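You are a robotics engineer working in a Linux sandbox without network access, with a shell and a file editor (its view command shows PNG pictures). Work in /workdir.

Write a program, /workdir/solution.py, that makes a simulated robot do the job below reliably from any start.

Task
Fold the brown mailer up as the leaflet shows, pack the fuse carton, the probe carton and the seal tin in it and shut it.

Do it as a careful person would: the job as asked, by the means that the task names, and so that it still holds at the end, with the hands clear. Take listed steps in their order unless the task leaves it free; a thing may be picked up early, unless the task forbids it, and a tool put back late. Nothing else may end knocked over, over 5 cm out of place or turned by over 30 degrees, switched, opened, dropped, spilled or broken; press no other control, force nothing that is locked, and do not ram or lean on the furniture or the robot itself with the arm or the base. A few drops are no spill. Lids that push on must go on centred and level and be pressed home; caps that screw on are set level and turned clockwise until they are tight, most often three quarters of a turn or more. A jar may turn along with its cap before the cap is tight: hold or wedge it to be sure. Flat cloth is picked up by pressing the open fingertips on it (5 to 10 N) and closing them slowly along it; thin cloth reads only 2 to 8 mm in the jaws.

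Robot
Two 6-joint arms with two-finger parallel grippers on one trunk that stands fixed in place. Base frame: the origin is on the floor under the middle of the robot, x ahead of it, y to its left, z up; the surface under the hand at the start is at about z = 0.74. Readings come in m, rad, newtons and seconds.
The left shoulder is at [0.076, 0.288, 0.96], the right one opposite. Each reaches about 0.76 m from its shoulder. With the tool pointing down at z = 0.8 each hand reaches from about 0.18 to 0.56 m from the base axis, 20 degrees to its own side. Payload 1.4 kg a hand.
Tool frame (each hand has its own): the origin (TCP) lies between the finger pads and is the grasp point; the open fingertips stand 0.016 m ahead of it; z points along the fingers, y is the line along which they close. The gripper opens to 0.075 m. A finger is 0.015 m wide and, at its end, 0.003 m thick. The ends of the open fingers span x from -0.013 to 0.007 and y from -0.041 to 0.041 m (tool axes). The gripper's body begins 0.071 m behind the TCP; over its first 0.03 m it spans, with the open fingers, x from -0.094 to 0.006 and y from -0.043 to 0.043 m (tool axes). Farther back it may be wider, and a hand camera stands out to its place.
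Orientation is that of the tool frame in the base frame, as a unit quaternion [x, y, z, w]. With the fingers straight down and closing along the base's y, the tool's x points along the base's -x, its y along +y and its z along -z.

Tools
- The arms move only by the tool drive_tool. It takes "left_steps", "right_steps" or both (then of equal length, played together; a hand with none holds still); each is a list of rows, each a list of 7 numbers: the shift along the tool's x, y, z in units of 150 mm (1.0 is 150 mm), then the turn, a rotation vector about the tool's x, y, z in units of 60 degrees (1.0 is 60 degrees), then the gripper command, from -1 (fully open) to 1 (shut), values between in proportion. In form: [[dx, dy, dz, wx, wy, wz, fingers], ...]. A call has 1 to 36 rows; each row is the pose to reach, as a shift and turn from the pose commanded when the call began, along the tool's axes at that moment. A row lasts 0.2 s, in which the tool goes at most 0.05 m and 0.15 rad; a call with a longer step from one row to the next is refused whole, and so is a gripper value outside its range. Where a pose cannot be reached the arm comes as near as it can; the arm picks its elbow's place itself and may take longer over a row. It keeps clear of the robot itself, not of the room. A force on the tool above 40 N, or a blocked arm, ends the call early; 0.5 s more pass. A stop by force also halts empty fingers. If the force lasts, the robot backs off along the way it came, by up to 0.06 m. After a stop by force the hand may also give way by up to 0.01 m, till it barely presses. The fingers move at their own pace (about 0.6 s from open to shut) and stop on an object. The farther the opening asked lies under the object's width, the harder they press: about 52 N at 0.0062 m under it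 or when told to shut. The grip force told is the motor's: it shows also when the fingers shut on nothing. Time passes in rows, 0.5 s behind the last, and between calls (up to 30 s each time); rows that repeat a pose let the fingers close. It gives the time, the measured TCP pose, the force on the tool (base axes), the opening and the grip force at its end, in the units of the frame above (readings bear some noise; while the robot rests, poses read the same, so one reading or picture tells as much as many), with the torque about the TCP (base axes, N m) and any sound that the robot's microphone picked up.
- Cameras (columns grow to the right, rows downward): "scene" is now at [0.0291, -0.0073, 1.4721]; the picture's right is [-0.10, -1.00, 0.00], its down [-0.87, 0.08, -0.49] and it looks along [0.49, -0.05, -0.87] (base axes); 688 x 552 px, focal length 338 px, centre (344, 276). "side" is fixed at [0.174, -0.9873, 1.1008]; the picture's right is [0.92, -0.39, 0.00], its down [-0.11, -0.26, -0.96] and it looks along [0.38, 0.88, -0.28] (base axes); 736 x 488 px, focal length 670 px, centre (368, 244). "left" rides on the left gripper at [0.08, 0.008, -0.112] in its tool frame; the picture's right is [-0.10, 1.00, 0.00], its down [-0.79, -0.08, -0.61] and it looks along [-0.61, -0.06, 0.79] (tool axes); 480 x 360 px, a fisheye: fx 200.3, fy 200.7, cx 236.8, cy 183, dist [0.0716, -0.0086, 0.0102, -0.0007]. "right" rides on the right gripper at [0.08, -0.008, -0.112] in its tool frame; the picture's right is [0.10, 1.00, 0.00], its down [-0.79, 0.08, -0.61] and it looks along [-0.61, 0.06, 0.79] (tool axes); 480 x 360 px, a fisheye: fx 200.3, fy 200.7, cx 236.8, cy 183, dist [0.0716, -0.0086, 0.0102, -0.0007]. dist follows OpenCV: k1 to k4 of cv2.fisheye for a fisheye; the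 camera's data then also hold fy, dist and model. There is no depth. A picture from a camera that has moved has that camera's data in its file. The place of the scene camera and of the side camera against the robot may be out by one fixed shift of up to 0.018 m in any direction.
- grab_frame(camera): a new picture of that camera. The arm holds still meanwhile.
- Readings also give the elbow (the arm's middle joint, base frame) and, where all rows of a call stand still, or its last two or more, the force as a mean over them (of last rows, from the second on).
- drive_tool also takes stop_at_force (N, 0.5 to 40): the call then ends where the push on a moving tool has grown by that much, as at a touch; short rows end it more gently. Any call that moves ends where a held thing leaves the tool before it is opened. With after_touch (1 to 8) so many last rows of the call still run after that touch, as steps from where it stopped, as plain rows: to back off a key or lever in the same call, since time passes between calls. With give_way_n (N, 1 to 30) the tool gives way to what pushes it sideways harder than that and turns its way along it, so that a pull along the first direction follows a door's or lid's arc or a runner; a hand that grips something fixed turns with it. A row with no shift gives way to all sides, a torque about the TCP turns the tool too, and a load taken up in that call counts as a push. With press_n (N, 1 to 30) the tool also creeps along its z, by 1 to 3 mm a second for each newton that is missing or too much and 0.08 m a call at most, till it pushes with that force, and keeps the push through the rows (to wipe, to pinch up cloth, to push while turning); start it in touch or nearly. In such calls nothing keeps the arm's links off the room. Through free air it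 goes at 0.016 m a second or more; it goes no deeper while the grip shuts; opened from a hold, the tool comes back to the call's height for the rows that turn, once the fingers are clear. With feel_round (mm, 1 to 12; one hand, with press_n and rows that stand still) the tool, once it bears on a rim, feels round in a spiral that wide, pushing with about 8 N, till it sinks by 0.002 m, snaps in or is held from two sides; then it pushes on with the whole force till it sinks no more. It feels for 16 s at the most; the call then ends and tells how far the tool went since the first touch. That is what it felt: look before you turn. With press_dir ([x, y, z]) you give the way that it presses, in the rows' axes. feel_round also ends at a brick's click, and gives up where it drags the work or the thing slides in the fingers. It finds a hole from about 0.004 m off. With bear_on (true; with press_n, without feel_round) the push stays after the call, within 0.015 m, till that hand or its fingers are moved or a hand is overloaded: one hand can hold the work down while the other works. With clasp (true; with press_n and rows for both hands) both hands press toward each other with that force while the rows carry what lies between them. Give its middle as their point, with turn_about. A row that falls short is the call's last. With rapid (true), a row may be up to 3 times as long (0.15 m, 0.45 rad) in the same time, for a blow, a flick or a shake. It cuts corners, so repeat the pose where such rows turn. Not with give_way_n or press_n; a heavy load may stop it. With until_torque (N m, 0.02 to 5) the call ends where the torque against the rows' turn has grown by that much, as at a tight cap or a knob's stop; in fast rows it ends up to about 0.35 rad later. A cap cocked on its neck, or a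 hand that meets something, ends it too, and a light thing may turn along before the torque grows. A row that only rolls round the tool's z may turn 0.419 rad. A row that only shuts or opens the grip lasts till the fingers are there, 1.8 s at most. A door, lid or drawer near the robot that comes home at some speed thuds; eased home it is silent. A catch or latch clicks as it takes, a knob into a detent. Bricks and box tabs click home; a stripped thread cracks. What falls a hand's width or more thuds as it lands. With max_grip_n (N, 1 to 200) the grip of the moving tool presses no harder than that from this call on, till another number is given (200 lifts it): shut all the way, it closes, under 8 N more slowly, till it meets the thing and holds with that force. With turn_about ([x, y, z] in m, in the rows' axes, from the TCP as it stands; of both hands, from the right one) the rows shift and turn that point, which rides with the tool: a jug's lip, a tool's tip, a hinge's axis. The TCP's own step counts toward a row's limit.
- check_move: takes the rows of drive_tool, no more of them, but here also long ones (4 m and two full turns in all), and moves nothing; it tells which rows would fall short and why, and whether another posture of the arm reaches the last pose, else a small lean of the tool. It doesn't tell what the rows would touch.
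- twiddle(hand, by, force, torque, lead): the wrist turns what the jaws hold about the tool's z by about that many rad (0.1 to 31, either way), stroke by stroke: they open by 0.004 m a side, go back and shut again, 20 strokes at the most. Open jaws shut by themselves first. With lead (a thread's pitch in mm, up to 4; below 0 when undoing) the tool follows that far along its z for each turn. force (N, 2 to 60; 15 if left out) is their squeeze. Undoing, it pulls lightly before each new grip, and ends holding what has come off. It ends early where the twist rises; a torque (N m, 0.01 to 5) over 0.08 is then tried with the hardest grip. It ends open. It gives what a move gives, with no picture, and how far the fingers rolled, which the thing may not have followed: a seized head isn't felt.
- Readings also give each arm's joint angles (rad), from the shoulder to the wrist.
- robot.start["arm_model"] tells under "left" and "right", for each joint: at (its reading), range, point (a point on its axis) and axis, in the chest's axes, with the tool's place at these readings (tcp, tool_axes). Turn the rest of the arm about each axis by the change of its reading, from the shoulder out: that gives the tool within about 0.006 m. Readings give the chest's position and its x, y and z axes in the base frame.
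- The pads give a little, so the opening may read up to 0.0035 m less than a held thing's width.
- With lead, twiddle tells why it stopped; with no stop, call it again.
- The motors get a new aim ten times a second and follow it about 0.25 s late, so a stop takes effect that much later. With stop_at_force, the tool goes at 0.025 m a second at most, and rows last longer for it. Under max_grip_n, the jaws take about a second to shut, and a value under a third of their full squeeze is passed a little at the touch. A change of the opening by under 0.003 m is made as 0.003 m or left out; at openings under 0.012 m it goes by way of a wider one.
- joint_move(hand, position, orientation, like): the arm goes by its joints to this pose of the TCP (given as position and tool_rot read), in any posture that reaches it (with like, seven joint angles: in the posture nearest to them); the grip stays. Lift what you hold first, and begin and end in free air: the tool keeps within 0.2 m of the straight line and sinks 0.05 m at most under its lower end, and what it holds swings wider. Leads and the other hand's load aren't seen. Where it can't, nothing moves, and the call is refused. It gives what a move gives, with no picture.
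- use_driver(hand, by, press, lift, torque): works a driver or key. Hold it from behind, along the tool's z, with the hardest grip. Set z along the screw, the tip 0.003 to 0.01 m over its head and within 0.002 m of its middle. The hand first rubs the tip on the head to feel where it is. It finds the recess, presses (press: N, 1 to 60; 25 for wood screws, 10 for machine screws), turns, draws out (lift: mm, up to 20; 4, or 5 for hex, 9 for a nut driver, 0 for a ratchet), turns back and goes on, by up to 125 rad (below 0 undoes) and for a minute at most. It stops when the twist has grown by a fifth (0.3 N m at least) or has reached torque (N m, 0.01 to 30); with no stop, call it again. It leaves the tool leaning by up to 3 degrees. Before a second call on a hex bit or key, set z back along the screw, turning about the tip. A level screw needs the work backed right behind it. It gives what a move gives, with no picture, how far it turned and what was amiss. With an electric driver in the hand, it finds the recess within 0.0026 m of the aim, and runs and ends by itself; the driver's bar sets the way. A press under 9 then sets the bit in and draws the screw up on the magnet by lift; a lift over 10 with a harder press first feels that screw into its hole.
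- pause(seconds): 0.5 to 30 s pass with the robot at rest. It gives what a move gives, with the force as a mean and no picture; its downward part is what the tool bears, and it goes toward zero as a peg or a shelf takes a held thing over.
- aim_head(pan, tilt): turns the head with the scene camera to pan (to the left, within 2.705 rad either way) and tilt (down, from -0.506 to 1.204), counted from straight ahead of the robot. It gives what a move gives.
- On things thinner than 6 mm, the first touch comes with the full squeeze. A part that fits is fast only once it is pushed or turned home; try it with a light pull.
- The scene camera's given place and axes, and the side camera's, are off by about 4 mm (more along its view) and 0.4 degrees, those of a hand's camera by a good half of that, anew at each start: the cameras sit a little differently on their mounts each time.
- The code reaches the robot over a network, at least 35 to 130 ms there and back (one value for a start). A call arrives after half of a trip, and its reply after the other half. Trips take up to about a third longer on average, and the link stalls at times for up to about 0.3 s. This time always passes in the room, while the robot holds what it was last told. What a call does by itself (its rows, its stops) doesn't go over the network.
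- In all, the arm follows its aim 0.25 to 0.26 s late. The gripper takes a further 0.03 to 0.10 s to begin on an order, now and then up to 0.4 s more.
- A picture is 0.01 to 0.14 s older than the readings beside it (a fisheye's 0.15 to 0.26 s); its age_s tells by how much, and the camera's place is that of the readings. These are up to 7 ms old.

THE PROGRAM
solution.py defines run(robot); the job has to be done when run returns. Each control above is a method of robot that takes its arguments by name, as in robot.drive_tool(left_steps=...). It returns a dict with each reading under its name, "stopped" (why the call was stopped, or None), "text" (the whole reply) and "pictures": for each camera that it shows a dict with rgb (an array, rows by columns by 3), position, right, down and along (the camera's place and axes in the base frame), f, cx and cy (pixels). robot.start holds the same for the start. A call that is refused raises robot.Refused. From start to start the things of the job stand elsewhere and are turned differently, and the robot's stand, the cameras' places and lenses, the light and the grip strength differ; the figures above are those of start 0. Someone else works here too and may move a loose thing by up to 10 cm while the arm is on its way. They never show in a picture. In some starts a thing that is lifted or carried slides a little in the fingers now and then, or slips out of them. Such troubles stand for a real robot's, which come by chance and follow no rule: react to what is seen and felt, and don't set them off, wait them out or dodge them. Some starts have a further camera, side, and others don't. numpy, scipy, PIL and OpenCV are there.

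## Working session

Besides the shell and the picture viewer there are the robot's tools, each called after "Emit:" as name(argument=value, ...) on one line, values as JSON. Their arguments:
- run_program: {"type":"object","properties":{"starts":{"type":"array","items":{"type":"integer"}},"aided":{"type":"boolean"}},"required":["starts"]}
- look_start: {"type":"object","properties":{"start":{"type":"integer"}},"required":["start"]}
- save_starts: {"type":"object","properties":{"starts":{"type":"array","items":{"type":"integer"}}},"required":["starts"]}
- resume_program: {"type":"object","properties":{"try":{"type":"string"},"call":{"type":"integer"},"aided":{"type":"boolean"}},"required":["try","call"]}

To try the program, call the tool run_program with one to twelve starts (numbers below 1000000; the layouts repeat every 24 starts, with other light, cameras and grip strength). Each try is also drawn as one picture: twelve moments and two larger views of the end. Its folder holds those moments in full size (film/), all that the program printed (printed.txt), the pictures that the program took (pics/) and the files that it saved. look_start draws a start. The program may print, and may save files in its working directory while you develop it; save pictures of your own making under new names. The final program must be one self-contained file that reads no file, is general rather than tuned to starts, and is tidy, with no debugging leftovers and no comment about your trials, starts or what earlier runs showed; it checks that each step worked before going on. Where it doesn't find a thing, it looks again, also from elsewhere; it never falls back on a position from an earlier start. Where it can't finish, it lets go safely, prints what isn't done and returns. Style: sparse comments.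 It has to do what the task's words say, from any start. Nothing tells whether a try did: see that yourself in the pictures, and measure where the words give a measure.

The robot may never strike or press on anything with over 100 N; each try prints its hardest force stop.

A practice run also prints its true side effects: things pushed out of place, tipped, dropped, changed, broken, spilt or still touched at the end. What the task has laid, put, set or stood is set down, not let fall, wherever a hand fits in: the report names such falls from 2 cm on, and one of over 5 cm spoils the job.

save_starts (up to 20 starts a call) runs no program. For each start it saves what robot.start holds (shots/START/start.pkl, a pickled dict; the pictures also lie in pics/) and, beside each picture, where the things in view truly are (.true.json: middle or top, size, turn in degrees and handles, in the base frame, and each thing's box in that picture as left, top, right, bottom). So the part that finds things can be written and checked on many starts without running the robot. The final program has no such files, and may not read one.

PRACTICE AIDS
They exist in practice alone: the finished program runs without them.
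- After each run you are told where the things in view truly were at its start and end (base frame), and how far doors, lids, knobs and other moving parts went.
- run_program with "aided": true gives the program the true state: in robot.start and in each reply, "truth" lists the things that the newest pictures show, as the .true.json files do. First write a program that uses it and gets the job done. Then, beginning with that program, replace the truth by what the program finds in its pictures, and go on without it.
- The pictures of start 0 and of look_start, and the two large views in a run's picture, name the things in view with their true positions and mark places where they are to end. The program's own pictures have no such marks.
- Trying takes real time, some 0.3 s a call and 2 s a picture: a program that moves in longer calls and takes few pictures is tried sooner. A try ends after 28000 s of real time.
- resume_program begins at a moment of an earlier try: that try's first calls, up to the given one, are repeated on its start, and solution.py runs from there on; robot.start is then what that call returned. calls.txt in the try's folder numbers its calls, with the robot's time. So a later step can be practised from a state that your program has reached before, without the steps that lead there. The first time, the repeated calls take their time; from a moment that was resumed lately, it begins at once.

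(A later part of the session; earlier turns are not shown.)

```bash
cd /workdir; for s in 5 13 21; do echo "=========== $s"; awk '/== checkpoint 12/{f=1} f' runs/064_start$s/out.txt | sed -e 's/front_ear[+-]=[0-9-]*//g; s/back_ear[+-]=[0-9-]*//g; s/inner[+-]=[0-9-]*//g; s/outer[+-]=[0-9-]*//g; s/top[+-]=[0-9-]*//g; s/  */ /g' | cut -c1-200 | head -62; done
```

```text
=========== 5
== checkpoint 12 call 595 t=1172
== DONE 11 packing real 1791
[598] fit m=0.75 s=1.00 n=260 [385.5 4.7 740. ] -90.9 | true [371, 6, 741] -90.0 
[603] fit m=0.70 s=0.99 n=249 [381.6 3.2 740. ] -90.9 | true [366, 6, 742] -90.0 
[606] wing broken r at [126.9 31.4 124.9] off [0.1 1.6 0. ] push [-0.1 -3.1 -0.3] felt [-1.5 -3.3 0.5] w 0.0
[607] wing broken box [366, 5, 742] -90.0 0 front=90 wing+=29 
[608] wing square r at [ 91.8 11.2 127.6] off [-2.1 -1. 2. ] push [-3.1 0.3 -0.2] felt [-2.5 -2.1 1.3] w 0.0
[609] wing square box [366, 5, 742] -90.0 0 front=90 wing+=83 
[611] wing creased r at [ 49.3 62.5 141.7] off [ 4.9 13.4 11.4] push [-1.9 3.9 -0. ] felt [-0.8 1.5 -0.3] w 0.0
[612] wing creased box [366, 5, 741] -90.0 0 front=90 wing+=158 lid=-6 tuck=17 
[614] -- fold the right wing
[619] fit m=0.97 s=0.97 n=196 [380.4 4.5 740. ] -90.7 | true [366, 5, 741] -90.0 tuck=14~2(nan) wing+=95~2(nan) lid=-1~1(nan)
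[622] fit m=0.79 s=1.00 n=273 [381.4 5.9 740. ] -90.4 | true [366, 5, 741] -90.0 
[627] fit m=0.73 s=1.00 n=238 [377.2 6.4 740. ] -90.5 | true [363, 5, 742] -90.0 
[630] wing broken l at [-128.1 37. 128.4] off [-1.3 4.1 1.8] push [ 1.4 -2.4 -0.7] felt [ 0.9 -3.6 -0.3] w 0.0
[631] wing broken box [363, 5, 742] -90.0 0 front=90 wing-=20 
[632] wing square l at [-90.1 12.7 128. ] off [ 3.7 -2.7 -0.2] push [ 1.2 -0.7 0.2] felt [ 1.5 -0.7 0.8] w 0.0
[633] wing square box [363, 5, 742] -90.0 0 front=90 wing-=86 
[635] wing creased l at [-51.5 64.3 136.6] off [-7.1 11.8 5.6] push [ 3.1 5. -1.3] felt [ 0.6 1.5 -0.6] w 0.0
[636] wing creased box [363, 6, 741] -90.0 0 front=90 wing-=157 lid=-7 tuck=17 
[638] -- fold the left wing
[643] fit m=0.98 s=0.98 n=189 [376.6 5. 740. ] -90.7 | true [363, 6, 741] -90.0 tuck=14~3(nan) wing-=94~1(nan) lid=-1~1(nan)
[646] fit m=0.94 s=0.98 n=426 [377.6 5.5 740. ] -90.6 | true [363, 6, 741] -90.0 
[648] tuck bent l at [-24.8 23.5 238.8] off [-0.4 1.1 3.1] push [ 0.2 0.6 -5.4] felt [ 0.4 -0.6 -5.6] w 0.0
[649] tuck bent box [363, 6, 742] -90.0 0 tuck=37 lid=1 wing-=94 wing+=94 back=89 front=90
[650] tuck creased l at [-25.5 7.6 169.8] off [-1.1 4.3 -5. ] push [-0.3 1.3 -3.6] felt [-0.4 1.8 -3. ] w 0.0
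[651] tuck creased box [363, 6, 743] -90.0 2 tuck=111 wing-=94 lid=1 wing+=94 front=90 back=89 
[653] -- fold the tuck flap
[655] fit m=0.95 s=0.94 n=468 [381.3 8.1 740. ] -91.8 | true [367, 7, 741] -92.0 tuck=57~1(59) lid=1~0(1)
[658] fit m=0.94 s=0.96 n=449 [381.5 7.5 740.1] -91.7 | true [367, 7, 741] -92.0 
[660] lid going l at [-17.3 13.5 175.8] off [-1.7 1.5 -3.4] push [ 0.2 -1.2 -3.1] felt [-0.5 -1.9 -1.7] w 0.0
[661] lid going box [366, 7, 741] -92.0 0 tuck=59 lid=26 wing-=94 wing+=94 back=91 front=90
[662] lid down l at [-16.7 -50.4 98.7] off [-1. 3. -2.3] push [-0.4 -0.6 -1.2] felt [-0. -0.8 -2. ] w 0.0
[663] lid down box [366, 7, 741] -92.0 0 tuck=59 lid=75 front=90 wing-=94 wing+=94 back=91
[667] fit m=0.97 s=0.98 n=434 [379.5 7.5 740. ] -91.7 | true [366, 7, 741] -92.0 lid=42~0(41) tuck=60~1(59)
[670] fit m=0.98 s=0.98 n=380 [380.4 7.3 740. ] -92.0 | true [366, 7, 741] -92.0 
 stroke right room 3 bend 0 [(132, 28, 0), (129, 30, 0), (118, 37, 0)] -> [(132, 28, 0), (129, 30, 0), (118, 37, 0)]
[675] tuck going r at [ 2.3 -55.5 128.3] off [ 2.3 -3.4 -5.5] push [ 0.4 1.7 -0.6] felt [ 0. 1.9 -2.4] w 41.0
[676] tuck going box [367, 6, 741] -91.0 0 tuck=78 back=91 lid=50 wing-=94 wing+=94 front=90 
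[677] tuck square r at [ 2. -32.6 120.3] off [2. 5.9 0.5] push [-0.7 5.6 -2.7] felt [-1.5 5.4 -3. ] w 41.0
[678] tuck square box [367, 6, 741] -91.0 0 tuck=125 back=91 lid=48 wing-=94 wing+=94 front=90 
[679] tuck at wall r at [ 1. -35.6 106.4] off [ 1. 10.1 4.8] push [-0.3 4.3 -2.2] felt [ 0.2 3.6 -3.3] w 41.0
[680] tuck at wall box [367, 6, 741] -91.0 0 tuck=128 back=91 lid=54 wing-=94 wing+=94 front=90 
[681] tuck in r at [ 0.6 -36.5 88.1] off [ 0.6 13.1 5.7] push [-0.2 3. -0.3] felt [ 0.1 2.1 -1.9] w 41.0
[682] tuck in box [367, 6, 741] -91.0 0 tuck=129 lid=57 back=91 front=90 wing-=94 wing+=94 
[683] -- tuck the flap in
[692] fit m=0.97 s=0.97 n=430 [402.5 -23.3 740. ] -77.1 | true [389, -23, 741] -76.0 lid=40~0(40) tuck=73~1(74)
[696] fit m=0.99 s=0.97 n=351 [403. -23.7 740. ] -77.1 | true [389, -23, 741] -76.0 
 stroke right room 3 bend 0 [(132, 28, 0), (129, 30, 0), (118, 37, 0)] -> [(132, 28, 0), (129, 30, 0), (118, 37, 0)]
[701] tuck going r at [ 0.4 -48.9 127.9] off [ 0.4 -0.5 -2.8] push [ 0.2 1.2 -0.8] felt [ 0.3 0.7 -1.8] w 42.3
[702] tuck going box [388, -24, 741] -76.0 0 tuck=93 back=90 lid=47 wing-=93 wing+=94 front=90 
[703] tuck square r at [ 0.6 -31.4 123.8] off [0.6 7. 4. ] push [-0.2 3.7 -1.6] felt [-0.2 3.2 -2.2] w 42.5
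[704] tuck square box [388, -24, 741] -76.0 0 tuck=122 back=90 lid=44 wing-=93 wing+=94 front=90 
[705] tuck at wall r at [ 0. -35.7 110.5] off [ 0. 10. 8.9] push [-0.5 3.9 -2.9] felt [ 0.5 1.4 -1.8] w 42.5
[706] tuck at wall box [388, -24, 741] -76.0 0 tuck=126 back=90 lid=52 wing-=93 wing+=94 front=90 
[707] tuck in r at [ -0.3 -41.5 89.3] off [-0.3 8.1 7. ] push [-0.3 3.7 -2.4] felt [-0. 1.9 -2.4] w 42.3
[708] tuck in box [388, -24, 741] -76.0 0 tuck=123 back=90 lid=59 front=90 wing-=93 wing+=94 
[709] -- tuck the flap in
[713] fit m=0.92 s=1.00 n=301 [404.5 -21.9 740. ] -76.5 | true [389, -24, 741] -76.0 lid=40~1(41) tuck=79~1(79)
[718] fit m=0.98 s=0.98 n=347 [403.3 -23.4 740. ] -76.6 | true [389, -24, 741] -76.0 tuck=77~1(74)
 stroke right room 3 bend 0 [(132, 28, 0), (129, 30, 0), (118, 37, 0)] -> [(132, 28, 0), (129, 30, 0), (118, 37, 0)]
[723] tuck going r at [ 0.7 -48.1 126.6] off [ 0.7 -0.6 -2.2] push [ 0.1 1.3 -0.8] felt [-0.2 1.4 -1.9] w 43.0
=========== 13
== checkpoint 12 call 595 t=1130
== DONE 11 packing real 1686
[598] fit m=0.82 s=1.00 n=257 [387.6 0.6 740. ] -90.0 | true [381, 6, 741] -89.0 
[603] fit m=0.76 s=1.00 n=249 [383.6 -0.6 740. ] -89.9 | true [377, 6, 742] -89.0 
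[606] wing broken r at [127.6 35.9 127. ] off [0.8 3. 0.5] push [-1. -2.6 -0.5] felt [ 0.3 -0.9 -0.9] w 0.0
[607] wing broken box [377, 6, 742] -89.0 1 front=90 wing+=22 back=91
[608] wing square r at [ 91.1 11.8 129.6] off [-2.7 -3.6 1.4] push [-1.8 -0.5 0.2] felt [-1.6 -0.9 0.3] w 0.0
[609] wing square box [377, 6, 742] -89.0 0 front=90 wing+=84 
[611] wing creased r at [ 50. 63. 135.9] off [ 5.6 10.5 5. ] push [-0.3 2.1 0.6] felt [-0.7 1.4 -0.4] w 0.0
[612] wing creased box [377, 5, 741] -89.0 0 front=90 wing+=158 lid=-7 tuck=19 
[614] -- fold the right wing
[619] fit m=0.97 s=0.97 n=209 [383. 0.8 740. ] -89.9 | true [377, 5, 741] -89.0 tuck=17~2(nan) wing+=95~1(nan) lid=-1~1(nan)
[622] fit m=0.82 s=0.99 n=321 [383.6 1.9 740. ] -89.8 | true [377, 5, 741] -89.0 
[627] fit m=0.91 s=1.00 n=205 [380.1 3. 740.1] -90.2 | true [373, 5, 742] -89.0 
[630] wing broken l at [-126.9 36.6 128. ] off [-0.2 3.2 1.3] push [ 0.7 -2.5 -0.5] felt [ 1.3 -2.7 0.1] w 0.0
[631] wing broken box [373, 5, 742] -89.0 0 front=90 wing-=21 
[632] wing square l at [-89.5 10.5 127.5] off [ 4.3 -5.4 -1.1] push [ 0.6 -0.8 0.3] felt [ 1.9 -1.5 -0. ] w 0.0
[633] wing square box [373, 6, 742] -89.0 0 front=90 wing-=85 lid=2
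[635] wing creased l at [-50.1 63.5 136.6] off [-5.7 10.5 5.5] push [ 2.7 5.1 -0.8] felt [ 0.5 1.5 -0.3] w 0.0
[636] wing creased box [373, 6, 741] -89.0 0 front=90 wing-=161 lid=-7 tuck=19 back=87 
[638] -- fold the left wing
[643] fit m=0.95 s=0.95 n=204 [379.5 1.1 740.1] -90.3 | true [373, 6, 741] -89.0 tuck=16~3(nan) wing-=95~1(nan) lid=-1~1(nan)
[646] fit m=0.97 s=0.96 n=446 [380.6 1.2 740.1] -90.2 | true [373, 6, 741] -89.0 
[648] tuck bent l at [-24.4 24.2 237.4] off [0.5 2. 2.3] push [ 0.2 1. -4.6] felt [-0.2 -0.1 -5.7] w 0.0
[649] tuck bent box [373, 6, 742] -89.0 0 tuck=40 wing-=96 wing+=94 back=89 front=90
[650] tuck creased l at [-25.5 7.9 169. ] off [-0.6 4.3 -6.1] push [-0.6 1.4 -2.6] felt [-0.2 0.8 -3. ] w 0.0
[651] tuck creased box [374, 6, 743] -89.0 1 tuck=112 wing-=96 lid=1 wing+=94 back=89 front=90 
[653] -- fold the tuck flap
[655] fit m=0.95 s=0.93 n=462 [381. 2.1 740.1] -90.2 | true [373, 6, 741] -89.0 tuck=58~1(59) lid=0~0(0)
[658] fit m=0.94 s=0.96 n=474 [381.3 1.7 740.1] -89.9 | true [373, 6, 741] -89.0 
[660] lid going l at [-16.1 13.7 176.1] off [-0.7 0.7 -3.5] push [ 0.1 -0.7 -2.8] felt [ 0.5 -1.8 -2.7] w 0.0
[661] lid going box [373, 6, 741] -89.0 0 tuck=59 lid=26 wing-=96 wing+=94 back=91 front=90
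[662] lid down l at [-16.6 -49.9 97.2] off [-0.9 3.4 -3.9] push [-0.5 -0.7 -0.9] felt [-0. -1. -2.2] w 0.0
[663] lid down box [373, 6, 741] -89.0 0 tuck=59 lid=76 front=90 wing-=96 wing+=94 back=91
[667] fit m=0.98 s=0.99 n=448 [379.4 2. 740.1] -90.1 | true [374, 6, 741] -89.0 lid=43~0(42) tuck=60~1(59)
[670] fit m=0.99 s=0.99 n=399 [380. 1.4 740.1] -90.2 | true [374, 6, 741] -89.0 
 stroke right room 3 bend 0 [(132, 28, 0), (129, 30, 0), (118, 37, 0)] -> [(132, 28, 0), (129, 30, 0), (118, 37, 0)]
[675] tuck going r at [ 2.2 -54.1 129.2] off [ 2.2 -2.2 -4.3] push [ 0.5 1.4 -0.4] felt [ 0.2 1.4 -2.8] w 40.3
[676] tuck going box [374, 5, 741] -89.0 0 tuck=80 back=91 lid=49 wing-=96 wing+=94 front=90 
[677] tuck square r at [ 2.7 -33.5 122. ] off [2.7 4.8 2. ] push [-0.8 5.8 -3.1] felt [-1.2 5. -2.9] w 40.3
[678] tuck square box [374, 5, 741] -89.0 0 tuck=120 back=91 lid=46 wing-=94 wing+=94 front=90 
[679] tuck at wall r at [ 1.8 -36.7 105.3] off [1.8 8.8 3.6] push [-0.7 4.7 -2.4] felt [ 0.3 3.6 -3.1] w 40.3
[680] tuck at wall box [374, 5, 741] -89.0 0 tuck=127 back=91 lid=56 front=90 wing-=94 wing+=94 
[681] tuck in r at [ 0.9 -38.3 87.6] off [ 0.9 11.2 5.2] push [-0.2 3.5 -1.5] felt [ 0.1 2.7 -2.2] w 40.3
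[682] tuck in box [374, 5, 741] -89.0 0 tuck=127 back=91 lid=60 front=90 wing-=94 wing+=94 
[683] -- tuck the flap in
[692] fit m=0.99 s=0.98 n=444 [401.5 -24. 740.1] -77.5 | true [396, -20, 741] -77.0 lid=42~0(41) tuck=70~1(72)
[696] fit m=0.99 s=0.98 n=370 [401.3 -24.2 740.1] -77.4 | true [396, -20, 741] -77.0 
 stroke right room 3 bend 0 [(132, 28, 0), (129, 30, 0), (118, 37, 0)] -> [(132, 28, 0), (129, 30, 0), (118, 37, 0)]
[701] tuck going r at [ 0.5 -49.3 129.9] off [ 0.5 -0.5 -1.1] push [-0.2 2. -2. ] felt [ 0.1 0.3 -1.5] w 41.8
[702] tuck going box [395, -20, 741] -76.0 0 tuck=89 back=90 lid=46 wing-=94 wing+=94 front=90 
[703] tuck square r at [ 1.7 -29.6 123.9] off [1.7 8.6 4. ] push [-0.7 4. -2. ] felt [-0.8 3.4 -1.9] w 41.8
[704] tuck square box [395, -20, 741] -76.0 0 tuck=122 back=90 lid=43 wing-=94 wing+=94 front=90 
[705] tuck at wall r at [ 0.9 -34.4 110. ] off [ 0.9 11.2 8.3] push [-0.7 3.7 -2.4] felt [-0.1 1.7 -2.5] w 41.8
[706] tuck at wall box [395, -20, 741] -76.0 0 tuck=125 back=90 lid=52 wing-=94 wing+=94 front=90 
[707] tuck in r at [ 0.6 -40. 86.8] off [0.6 9.5 4.4] push [-0.2 2.4 -0.2] felt [-0.8 2.4 -2.4] w 41.8
[708] tuck in box [395, -20, 741] -76.0 0 tuck=123 back=90 lid=61 front=90 wing-=94 wing+=94 
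[709] -- tuck the flap in
[713] fit m=0.94 s=1.00 n=309 [402.9 -22.5 740.1] -77.0 | true [396, -20, 741] -76.0 lid=43~1(42) tuck=77~1(78)
[718] fit m=0.98 s=0.99 n=381 [402. -24.1 740.1] -76.9 | true [396, -20, 741] -76.0 
 stroke right room 3 bend 0 [(132, 28, 0), (129, 30, 0), (118, 37, 0)] -> [(132, 28, 0), (129, 30, 0), (118, 37, 0)]
[723] tuck going r at [ 1. -48.6 126.4] off [ 1. -0.8 -2.5] push [ 0.2 1.3 -0.4] felt [ 0.3 1. -1.7] w 42.1
=========== 21
== checkpoint 12 call 657 t=1233
== DONE 11 packing real 1888
[660] fit m=0.76 s=1.00 n=267 [386. 3.5 740. ] -90.0 | true [381, -2, 741] -90.0 
[665] fit m=0.90 s=1.00 n=219 [382.3 2.6 740. ] -89.8 | true [378, -2, 742] -90.0 
[668] wing broken r at [126.2 33.9 128.3] off [-0.5 1.2 2. ] push [-0.1 -3. -0.6] felt [-3.1 -5.4 -0.2] w 0.0
[669] wing broken box [378, -2, 742] -90.0 1 front=90 wing+=25 
[670] wing square r at [ 90.6 13. 128.3] off [-3.3 -2.2 0.5] push [-1.3 -0.8 0.1] felt [-2.6 -1.2 1.7] w 0.0
[671] wing square box [378, -2, 742] -90.0 0 front=90 wing+=85 
[673] wing creased r at [ 50.1 63.3 138.1] off [ 5.7 11.1 7.2] push [-1. 2.7 0.2] felt [-0.9 1.7 -0.3] w 0.0
[674] wing creased box [378, -2, 741] -90.0 0 front=90 wing+=160 lid=-7 tuck=18 back=87
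[676] -- fold the right wing
[681] fit m=0.95 s=0.95 n=229 [381.8 4.3 740. ] -89.7 | true [378, -2, 741] -90.0 tuck=15~1(nan) wing+=98~1(nan) lid=-1~1(nan)
[684] fit m=0.81 s=1.00 n=319 [382. 5.1 740. ] -89.8 | true [378, -2, 741] -90.0 
[689] fit m=0.89 s=1.00 n=218 [377.9 5.3 740. ] -90.5 | true [374, -2, 742] -91.0 
[692] wing broken l at [-127.8 36.4 127.8] off [-1. 3.3 1.4] push [ 0.8 -3.2 -0.7] felt [ 0.4 -3.3 -0.6] w 0.0
[693] wing broken box [374, -2, 742] -91.0 0 front=90 wing-=22 
[694] wing square l at [-90.1 11.6 129.4] off [ 3.8 -4. 1.3] push [ 1.5 -0.5 -0.4] felt [ 1.8 -0.9 0.5] w 0.0
[695] wing square box [374, -2, 742] -91.0 0 front=90 wing-=88 
[697] wing creased l at [-49. 64.1 137.7] off [-4.6 11.4 6.8] push [0.7 2.6 0.2] felt [0.9 1.8 0.1] w 0.0
[698] wing creased box [374, -2, 741] -91.0 0 front=90 wing-=161 lid=-6 tuck=18 back=88
[700] -- fold the left wing
[705] fit m=0.94 s=0.94 n=225 [378.1 4.6 740. ] -90.3 | true [374, -2, 741] -91.0 tuck=16~3(nan) wing-=97~1(nan) lid=-0~1(nan)
[708] fit m=0.93 s=0.93 n=444 [378.4 4.9 740. ] -89.8 | true [374, -2, 741] -91.0 
[710] tuck bent l at [-24.8 24.9 237.9] off [-0.3 2.7 2.9] push [ 0.4 0.9 -5.2] felt [ 0.2 -0.3 -5.7] w 0.0
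[711] tuck bent box [374, -2, 742] -91.0 0 tuck=40 wing-=96 wing+=96 back=89 
[712] tuck creased l at [-25.8 5.9 169.1] off [-1.2 2. -5.4] push [-0.5 1.4 -3.2] felt [-0.2 2.1 -2.9] w 0.0
[713] tuck creased box [375, -2, 742] -91.0 1 tuck=112 wing-=96 wing+=96 back=89 front=90 
[715] -- fold the tuck flap
[717] fit m=0.95 s=0.92 n=540 [378.8 5.5 740. ] -90.1 | true [375, -2, 741] -91.0 tuck=57~1(59) lid=1~0(-0)
[720] fit m=0.93 s=0.93 n=483 [379. 5.3 740. ] -90.0 | true [375, -2, 741] -91.0 tuck=56~0(59)
[722] lid going l at [-16.2 13.6 176. ] off [-0.9 0.2 -3.7] push [-0.1 -0.8 -2.5] felt [-0.2 -0.4 -3.3] w 0.0
[723] lid going box [375, -2, 741] -91.0 0 tuck=59 lid=26 wing-=96 wing+=96 back=91 front=90
[724] lid down l at [-16.7 -50.6 97.8] off [-1.4 2.4 -3.7] push [-0.7 -0.8 -1. ] felt [-0.4 -1. -2. ] w 0.0
[725] lid down box [375, -2, 741] -91.0 0 tuck=59 lid=76 front=90 wing-=96 wing+=96 
[729] fit m=0.94 s=0.96 n=466 [377.6 5.1 740. ] -90.2 | true [375, -2, 741] -91.0 lid=43~0(42) tuck=61~1(59)
[732] fit m=0.97 s=0.94 n=417 [378.3 5. 740. ] -90.5 | true [375, -2, 741] -91.0 
 stroke right room 3 bend 0 [(132, 28, 0), (129, 30, 0), (118, 37, 0)] -> [(132, 28, 0), (129, 30, 0), (118, 37, 0)]
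[737] tuck going r at [ 1. -54.8 128. ] off [ 1. -3.1 -5.7] push [ 0.7 1.5 -0.4] felt [ 0.9 1.1 -2.3] w 40.4
[738] tuck going box [375, -2, 741] -91.0 0 tuck=80 back=91 lid=49 wing-=96 wing+=95 front=90 
[739] tuck square r at [ 0.7 -30.3 122. ] off [0.7 7.6 1.8] push [ 0.1 4.4 -1.3] felt [ 0.4 4. -2.9] w 40.6
[740] tuck square box [375, -2, 741] -91.0 0 tuck=124 back=91 lid=46 wing-=95 wing+=94 front=90 
[741] tuck at wall r at [ 0.3 -33.2 108.5] off [ 0.3 12. 6.5] push [-0.4 4. -1.7] felt [ 0.3 3.1 -2.5] w 40.6
[742] tuck at wall box [375, -2, 741] -91.0 0 tuck=128 back=91 lid=52 wing-=95 wing+=94 front=90 
[743] tuck in r at [ 0.7 -36.1 90.2] off [ 0.7 13.1 7.3] push [ 0.3 2.4 -0.4] felt [ 0.1 1.9 -2.2] w 40.6
[744] tuck in box [375, -2, 741] -91.0 0 tuck=128 back=91 lid=57 front=90 wing-=95 wing+=94 
[745] -- tuck the flap in
[754] fit m=0.98 s=0.98 n=456 [399.5 -21.9 740. ] -77.6 | true [395, -30, 741] -78.0 lid=42~0(41) tuck=70~1(73)
[758] fit m=0.99 s=0.98 n=399 [399.6 -22.1 740. ] -77.4 | true [395, -30, 741] -78.0 
 stroke right room 3 bend 0 [(132, 28, 0), (129, 30, 0), (118, 37, 0)] -> [(132, 28, 0), (129, 30, 0), (118, 37, 0)]
[763] tuck going r at [ 0.4 -48.8 127.5] off [ 0.4 -0.3 -3.4] push [ 0.2 1.2 -0.6] felt [-0.2 0.6 -1.7] w 42.2
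[764] tuck going box [395, -30, 741] -78.0 0 tuck=92 back=90 lid=47 wing-=95 wing+=94 front=90 
[765] tuck square r at [ 0.7 -29.8 121.9] off [0.7 8.1 1.7] push [ 0.1 2.8 -0.4] felt [ 0.4 1.7 -2.3] w 42.4
[766] tuck square box [395, -30, 741] -78.0 0 tuck=124 back=90 lid=44 wing-=95 wing+=94 front=90 
[767] tuck at wall r at [ 0.3 -35. 110.2] off [ 0.3 10.2 8.2] push [-0.3 3.4 -1.9] felt [ 0.8 1.3 -2.5] w 42.2
[768] tuck at wall box [395, -30, 741] -78.0 0 tuck=126 back=90 lid=52 wing-=95 wing+=94 front=90 
[769] tuck in r at [ 0.4 -36.4 90.7] off [ 0.4 12.8 7.8] push [-0.3 1.9 -0.9] felt [-0.1 1.8 -2. ] w 41.6
[770] tuck in box [395, -30, 741] -78.0 0 tuck=130 back=91 lid=56 front=90 wing-=95 wing+=94 
[771] -- tuck the flap in
[775] fit m=0.93 s=1.00 n=315 [399.7 -20.8 740. ] -77.1 | true [394, -30, 741] -77.0 lid=44~1(41) tuck=75~2(81)
[780] fit m=0.98 s=0.97 n=399 [398.4 -22.1 740. ] -77.1 | true [394, -30, 741] -77.0 
 stroke right room 3 bend 0 [(132, 28, 0), (129, 30, 0), (118, 37, 0)] -> [(132, 28, 0), (129, 30, 0), (118, 37, 0)]
[785] tuck going r at [ 1.6 -47.7 126.2] off [ 1.6 -0.2 -3.2] push [ 0.1 1. -0.3] felt [-0.3 1.4 -2. ] w 41.2
```

```bash
cd /workdir; for s in 23 1 3 6 10 14 22 20 7; do echo "=========== $s"; awk '/lid down box/{f=1} f' runs/064_start$s/out.txt | sed -e 's/front_ear[+-]=[0-9-]*//g; s/back_ear[+-]=[0-9-]*//g; s/inner[+-]=[0-9-]*//g; s/outer[+-]=[0-9-]*//g; s/top[+-]=[0-9-]*//g; s/  */ /g' | cut -c1-200 | grep "tuck square\|tuck at wall\|tuck in\|-- \|fit.*tuck=" | head -22; done; ls runs/064_start5/ | head -50; ls runs/064_start5/pics | tail -60
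```

```text
=========== 23
[709] fit m=0.98 s=1.00 n=432 [384.5 9.3 740.1] -91.9 | true [388, 5, 741] -93.0 lid=44~0(42) tuck=58~1(61)
[719] tuck square r at [ 2.6 -32.9 120.8] off [ 2.6 3.7 -0.6] push [ 0.2 4.7 -0.6] felt [-0.8 5.6 -3.4] w 41.0
[720] tuck square box [388, 5, 742] -93.0 0 tuck=115 back=90 lid=46 wing-=97 wing+=94 front=90 
[721] tuck at wall r at [ 2.3 -39.9 103.6] off [2.3 4.1 0.4] push [ 0. 4.6 -1.3] felt [ 0.8 4.1 -2.6] w 41.0
[722] tuck at wall box [388, 5, 741] -93.0 0 tuck=115 back=90 lid=56 front=90 wing-=97 wing+=94 
[723] tuck in r at [ 2. -44.7 83.8] off [ 2. 3.6 -0.3] push [ 0.2 4.3 -0.1] felt [ 0.1 4. -2.2] w 41.0
[724] tuck in box [388, 5, 741] -93.0 0 tuck=115 back=90 lid=67 front=90 wing-=97 wing+=94 
[725] -- tuck the flap in
[734] fit m=0.95 s=0.98 n=411 [385.4 8.4 740.1] -92.1 | true [388, 5, 741] -93.0 lid=68~0(67) tuck=100~2(104)
[738] fit m=0.98 s=0.99 n=353 [385.6 9.5 740.1] -91.7 | true [388, 5, 741] -93.0 tuck=100~1(104)
[744] -- press the lid shut
[749] fit m=0.96 s=0.96 n=471 [384.6 7.7 740.1] -91.9 | true [388, 5, 741] -93.0 lid=90~0(91) tuck=85~1(88)
=========== 1
[688] fit m=0.93 s=0.96 n=446 [381.2 8.4 740. ] -90.9 | true [383, 11, 741] -90.0 lid=42~0(40) tuck=59~1(57)
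[698] tuck square r at [ 3.9 -32.7 123.1] off [3.9 4.5 2.2] push [-0.7 5.8 -2.7] felt [-0.6 5.3 -4.3] w 41.0
[699] tuck square box [384, 10, 741] -90.0 0 tuck=115 back=91 lid=45 wing-=98 wing+=96 front=90 
[700] tuck at wall r at [ 3.9 -41.5 104.3] off [3.9 3.1 1.6] push [-0.7 6. -2.8] felt [ 0.5 4.7 -3.4] w 41.3
[701] tuck at wall box [384, 10, 741] -90.0 0 tuck=115 back=90 lid=55 wing-=98 front=90 wing+=96 
[702] tuck in r at [ 4.1 -45.9 84.3] off [4.1 2.9 0.8] push [-0.4 5.3 -1.3] felt [-0.2 4.1 -2.8] w 41.0
[703] tuck in box [385, 10, 741] -90.0 0 tuck=115 back=90 lid=66 front=90 wing-=98 wing+=96 
[704] -- tuck the flap in
[713] fit m=0.95 s=0.96 n=412 [383.3 7.3 740. ] -90.8 | true [385, 10, 741] -89.0 lid=62~0(60) tuck=103~2(105)
[723] -- press the lid shut
[725] fit m=0.96 s=0.96 n=181 [382.3 6.2 740. ] -90.4 | true [384, 10, 741] -89.0 tuck=90~2(nan)
[728] fit m=0.93 s=0.94 n=443 [382.4 7.6 740. ] -90.6 | true [384, 10, 741] -89.0 lid=89~0(91) tuck=90~2(88)
=========== 3
[717] fit m=0.98 s=0.99 n=426 [381.9 2.7 740. ] -90.6 | true [385, 6, 741] -89.0 lid=43~0(43) tuck=62~1(60)
[727] tuck square r at [ 5.6 -37.9 119. ] off [ 5.6 1.3 -0.1] push [-0.6 5.7 -1.5] felt [-0.2 5.5 -3.2] w 41.2
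[728] tuck square box [386, 5, 742] -88.0 0 tuck=115 back=90 lid=50 wing-=96 wing+=96 front=90 
[729] tuck at wall r at [ 6.2 -43.7 99.9] off [ 6.2 2.7 -0.9] push [-0.5 4.9 -1.1] felt [-0. 4.3 -3.4] w 41.2
[730] tuck at wall box [388, 4, 741] -87.0 0 tuck=115 back=90 lid=60 front=90 wing-=96 wing+=96 
[731] tuck in r at [ 5.9 -47.2 81. ] off [ 5.9 3. -0.5] push [-0.3 4.4 0.1] felt [-0.2 4.3 -2.8] w 41.2
[732] tuck in box [388, 4, 741] -87.0 0 tuck=115 back=90 lid=70 front=90 wing-=96 wing+=96 
[733] -- tuck the flap in
[742] fit m=0.95 s=0.97 n=394 [381.8 0.8 740. ] -88.5 | true [385, 5, 741] -87.0 lid=69~0(68) tuck=102~8(104)
[752] -- press the lid shut
=========== 6
[679] fit m=0.95 s=0.98 n=438 [386.4 7.5 740.1] -90.6 | true [393, 8, 741] -90.0 lid=42~0(41) tuck=58~1(55)
[689] tuck square r at [ 4.5 -34.1 121.9] off [4.5 4.1 1.8] push [-1. 6.3 -3.3] felt [ 0.2 5.2 -3.8] w 40.6
[690] tuck square box [394, 7, 742] -90.0 0 tuck=115 back=90 lid=47 wing-=100 wing+=95 front=90 
[691] tuck at wall r at [ 3.9 -41.5 105. ] off [3.9 3.9 3.2] push [-0.8 5.9 -1.6] felt [-0.2 4.7 -3.2] w 40.6
[692] tuck at wall box [395, 7, 741] -90.0 0 tuck=115 back=90 lid=56 wing-=100 front=90 wing+=95 
[693] tuck in r at [ 3.9 -46.3 83.9] off [3.9 3.1 1.3] push [-0.3 5.3 -0.8] felt [-0.2 4.5 -2.6] w 40.6
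[694] tuck in box [395, 7, 741] -90.0 0 tuck=115 back=90 lid=68 front=90 wing-=100 wing+=95 
[695] -- tuck the flap in
[704] fit m=0.96 s=0.99 n=405 [387.4 5.7 740.1] -90.2 | true [394, 7, 741] -89.0 lid=67~0(66) tuck=101~2(104)
[714] -- press the lid shut
=========== 10
[650] fit m=0.98 s=1.00 n=463 [387.2 1.5 740.1] -89.2 | true [385, -4, 741] -90.0 lid=44~0(42) tuck=60~1(59)
[660] tuck square r at [ 2.8 -34.1 119.8] off [ 2.8 3.9 -0.3] push [-0. 4.9 -1. ] felt [ 0.8 4.5 -3.3] w 40.3
[661] tuck square box [388, -5, 742] -90.0 0 tuck=115 back=90 lid=48 wing-=96 wing+=95 front=90 
[662] tuck at wall r at [ 2.1 -40.7 103. ] off [2.1 4.5 1.1] push [-0.3 5. -1.1] felt [-0.8 5.1 -2.7] w 40.3
[663] tuck at wall box [388, -5, 741] -90.0 0 tuck=115 back=90 lid=58 front=90 wing-=96 wing+=95 
[664] tuck in r at [ 1.4 -44.3 84.4] off [1.4 5. 1.7] push [0.4 3.8 0.3] felt [ 0.1 4.2 -2.8] w 40.3
[665] tuck in box [388, -5, 741] -90.0 0 tuck=115 back=90 lid=68 front=90 wing-=96 wing+=95 
[666] -- tuck the flap in
[675] fit m=0.96 s=1.00 n=426 [390.4 -0.1 740.1] -89.0 | true [388, -5, 741] -89.0 lid=69~0(68) tuck=101~2(104)
[685] -- press the lid shut
[687] fit m=0.98 s=0.98 n=200 [389.8 0.1 740.1] -88.5 | true [388, -5, 741] -89.0 tuck=90~2(nan)
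[690] fit m=0.95 s=0.99 n=451 [390. 0.1 740.1] -88.9 | true [388, -5, 741] -89.0 lid=88~0(91) tuck=90~2(88)
=========== 14
[734] fit m=0.97 s=0.98 n=442 [385.4 5.7 740.1] -90.2 | true [401, 0, 741] -91.0 lid=43~0(43) tuck=55~1(52)
[744] tuck square r at [ 6. -36.3 119.2] off [ 6. 2.8 -0.1] push [-0.8 6.3 -1.9] felt [ 0.1 5.5 -3.9] w 40.8
[745] tuck square box [402, -1, 741] -91.0 0 tuck=115 back=90 lid=49 wing-=98 wing+=96 front=90 
[746] tuck at wall r at [ 5.9 -43.3 101.5] off [5.9 2.9 0.6] push [-0.1 5.2 -0.1] felt [ 0. 5. -2.8] w 40.8
[747] tuck at wall box [402, -1, 741] -90.0 0 tuck=115 back=90 lid=59 front=90 wing-=98 wing+=96 
[748] tuck in r at [ 6. -47.3 81.4] off [ 6. 2.7 -0.3] push [-0.6 5.6 -1.1] felt [ 0.2 4.4 -2.4] w 40.8
[749] tuck in box [402, -1, 741] -90.0 0 tuck=115 back=90 lid=70 front=90 wing-=98 wing+=96 
[750] -- tuck the flap in
[759] fit m=0.95 s=0.99 n=405 [385.2 4.8 740.1] -90.2 | true [402, 0, 741] -90.0 lid=70~0(69) tuck=100~2(104)
[763] fit m=0.97 s=1.00 n=373 [385. 4.3 740.1] -90.0 | true [402, 0, 741] -90.0 tuck=100~1(104)
[769] -- press the lid shut
=========== 22
[731] fit m=0.96 s=0.98 n=453 [381.5 5.1 740. ] -89.9 | true [383, -3, 741] -91.0 lid=44~0(43) tuck=60~1(61)
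[741] tuck square r at [ 2.1 -34.4 121.4] off [2.1 3.4 1. ] push [-0.3 5.4 -1.9] felt [ 0.2 5.5 -4.1] w 41.0
[742] tuck square box [383, -3, 742] -91.0 0 tuck=115 back=90 lid=46 wing-=97 wing+=93 front=90 
[743] tuck at wall r at [ 2. -41.9 103.1] off [2. 3.2 0.9] push [ 0.1 4.7 -0.2] felt [ 0.1 4.4 -3.1] w 41.0
[744] tuck at wall box [383, -3, 741] -91.0 0 tuck=115 back=90 lid=57 front=90 wing-=97 wing+=93 
[745] tuck in r at [ 1.8 -45.5 83.6] off [1.8 3.6 0.6] push [-0.4 4.9 -0.6] felt [-0. 4.2 -2.4] w 41.0
[746] tuck in box [385, -4, 741] -91.0 0 tuck=115 back=90 lid=67 front=90 wing-=97 wing+=93 
[747] -- tuck the flap in
[756] fit m=0.95 s=0.98 n=410 [383. 4.2 740. ] -90.0 | true [384, -4, 741] -91.0 lid=70~0(69) tuck=97~2(103)
[760] fit m=0.97 s=0.98 n=372 [382.9 5. 740. ] -89.7 | true [384, -4, 741] -91.0 tuck=98~1(103)
[766] -- press the lid shut
=========== 20
[655] fit m=0.96 s=0.94 n=453 [382.4 5.6 740.1] -89.6 | true [387, 4, 741] -90.0 lid=43~0(42) tuck=59~1(58)
[665] tuck square r at [ 3.7 -35.1 120.3] off [3.7 3.2 0.4] push [-0.4 5.4 -1.5] felt [-1.4 5.8 -3.2] w 41.2
[666] tuck square box [389, 3, 742] -89.0 0 tuck=115 back=90 lid=49 wing-=96 wing+=95 front=90 
[667] tuck at wall r at [ 3.3 -42.3 101.8] off [3.3 3.2 0.1] push [-0. 4.7 -0.2] felt [-0.8 5.2 -2.8] w 41.2
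[668] tuck at wall box [389, 3, 741] -89.0 0 tuck=115 back=90 lid=59 front=90 wing-=96 wing+=95 
[669] tuck in r at [ 2.9 -46.3 83.3] off [2.9 3.2 0.8] push [-0.5 5.3 -1.2] felt [ 0.1 4.1 -2.6] w 40.9
[670] tuck in box [389, 3, 741] -89.0 0 tuck=115 back=90 lid=69 front=90 wing-=96 wing+=95 
[671] -- tuck the flap in
[680] fit m=0.97 s=0.97 n=415 [384.6 4.3 740.1] -89.3 | true [389, 4, 741] -89.0 lid=66~0(65) tuck=100~2(104)
[690] -- press the lid shut
=========== 7
[754] fit m=0.94 s=0.96 n=471 [372.8 7.8 740.1] -91.2 | true [373, 2, 741] -92.0 lid=44~0(43) tuck=59~1(59)
[764] tuck square r at [ 1.9 -34.2 121. ] off [1.9 4.4 1.4] push [-0.3 5.5 -2.1] felt [ 0.7 4.7 -4.1] w 40.5
[765] tuck square box [373, 2, 742] -92.0 0 tuck=115 back=90 lid=47 wing-=98 wing+=95 front=90 
[766] tuck at wall r at [ 2.1 -41.6 103.4] off [2.1 4.3 2. ] push [-0.2 5.1 -1.3] felt [-0.2 4.5 -3.2] w 40.5
[767] tuck at wall box [373, 1, 741] -92.0 0 tuck=115 back=90 lid=57 front=90 wing-=98 wing+=95 
[768] tuck in r at [ 1.9 -45.4 85.5] off [1.9 4.3 3.4] push [-0.6 5.4 -1.4] felt [-0.3 4.1 -2.3] w 40.5
[769] tuck in box [374, 1, 741] -92.0 0 tuck=115 back=90 lid=66 front=90 wing-=98 wing+=95 
[770] -- tuck the flap in
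[779] fit m=0.92 s=0.95 n=443 [373.9 7.3 740.1] -91.1 | true [373, 1, 741] -92.0 lid=61~0(60) tuck=103~1(105)
[789] -- press the lid shut
calls.txt
cp_1.pkl
cp_10.pkl
cp_11.pkl
cp_12.pkl
cp_2.pkl
cp_3.pkl
cp_4.pkl
cp_5.pkl
cp_6.pkl
cp_7.pkl
cp_8.pkl
cp_9.pkl
film
film.png
fit_110_scene.jpg
fit_129_right.jpg
fit_129_scene.jpg
fit_144_left.jpg
fit_144_scene.jpg
fit_157_left.jpg
fit_157_scene.jpg
fit_163_left.jpg
fit_163_scene.jpg
fit_178_right.jpg
fit_178_scene.jpg
fit_191_right.jpg
fit_191_scene.jpg
fit_197_left.jpg
fit_197_scene.jpg
fit_209_right.jpg
fit_209_scene.jpg
fit_215_left.jpg
fit_215_scene.jpg
fit_228_right.jpg
fit_228_scene.jpg
fit_231_right.jpg
fit_231_scene.jpg
fit_238_scene.jpg
fit_241_left.jpg
fit_241_scene.jpg
fit_255_right.jpg
fit_255_scene.jpg
fit_261_left.jpg
fit_261_scene.jpg
fit_273_right.jpg
fit_273_scene.jpg
fit_283_right.jpg
fit_283_scene.jpg
fit_289_right.jpg
714_right.json
714_right.png
718_scene.json
718_scene.png
719_left.json
719_left.png
723_scene.json
723_scene.png
724_left.json
724_left.png
727_scene.json
727_scene.png
728_left.json
728_left.png
734_right.json
734_right.png
736_right.json
736_right.png
738_right.json
738_right.png
740_right.json
740_right.png
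744_scene.json
744_scene.png
745_left.json
745_left.png
749_scene.json
749_scene.png
750_left.json
750_left.png
756_right.json
756_right.png
758_right.json
758_right.png
760_right.json
760_right.png
762_right.json
762_right.png
766_scene.json
766_scene.png
767_left.json
767_left.png
771_scene.json
771_scene.png
772_left.json
772_left.png
778_right.json
778_right.png
780_right.json
780_right.png
782_right.json
782_right.png
784_right.json
784_right.png
788_scene.json
788_scene.png
789_left.json
789_left.png
791_side.json
791_side.png
```

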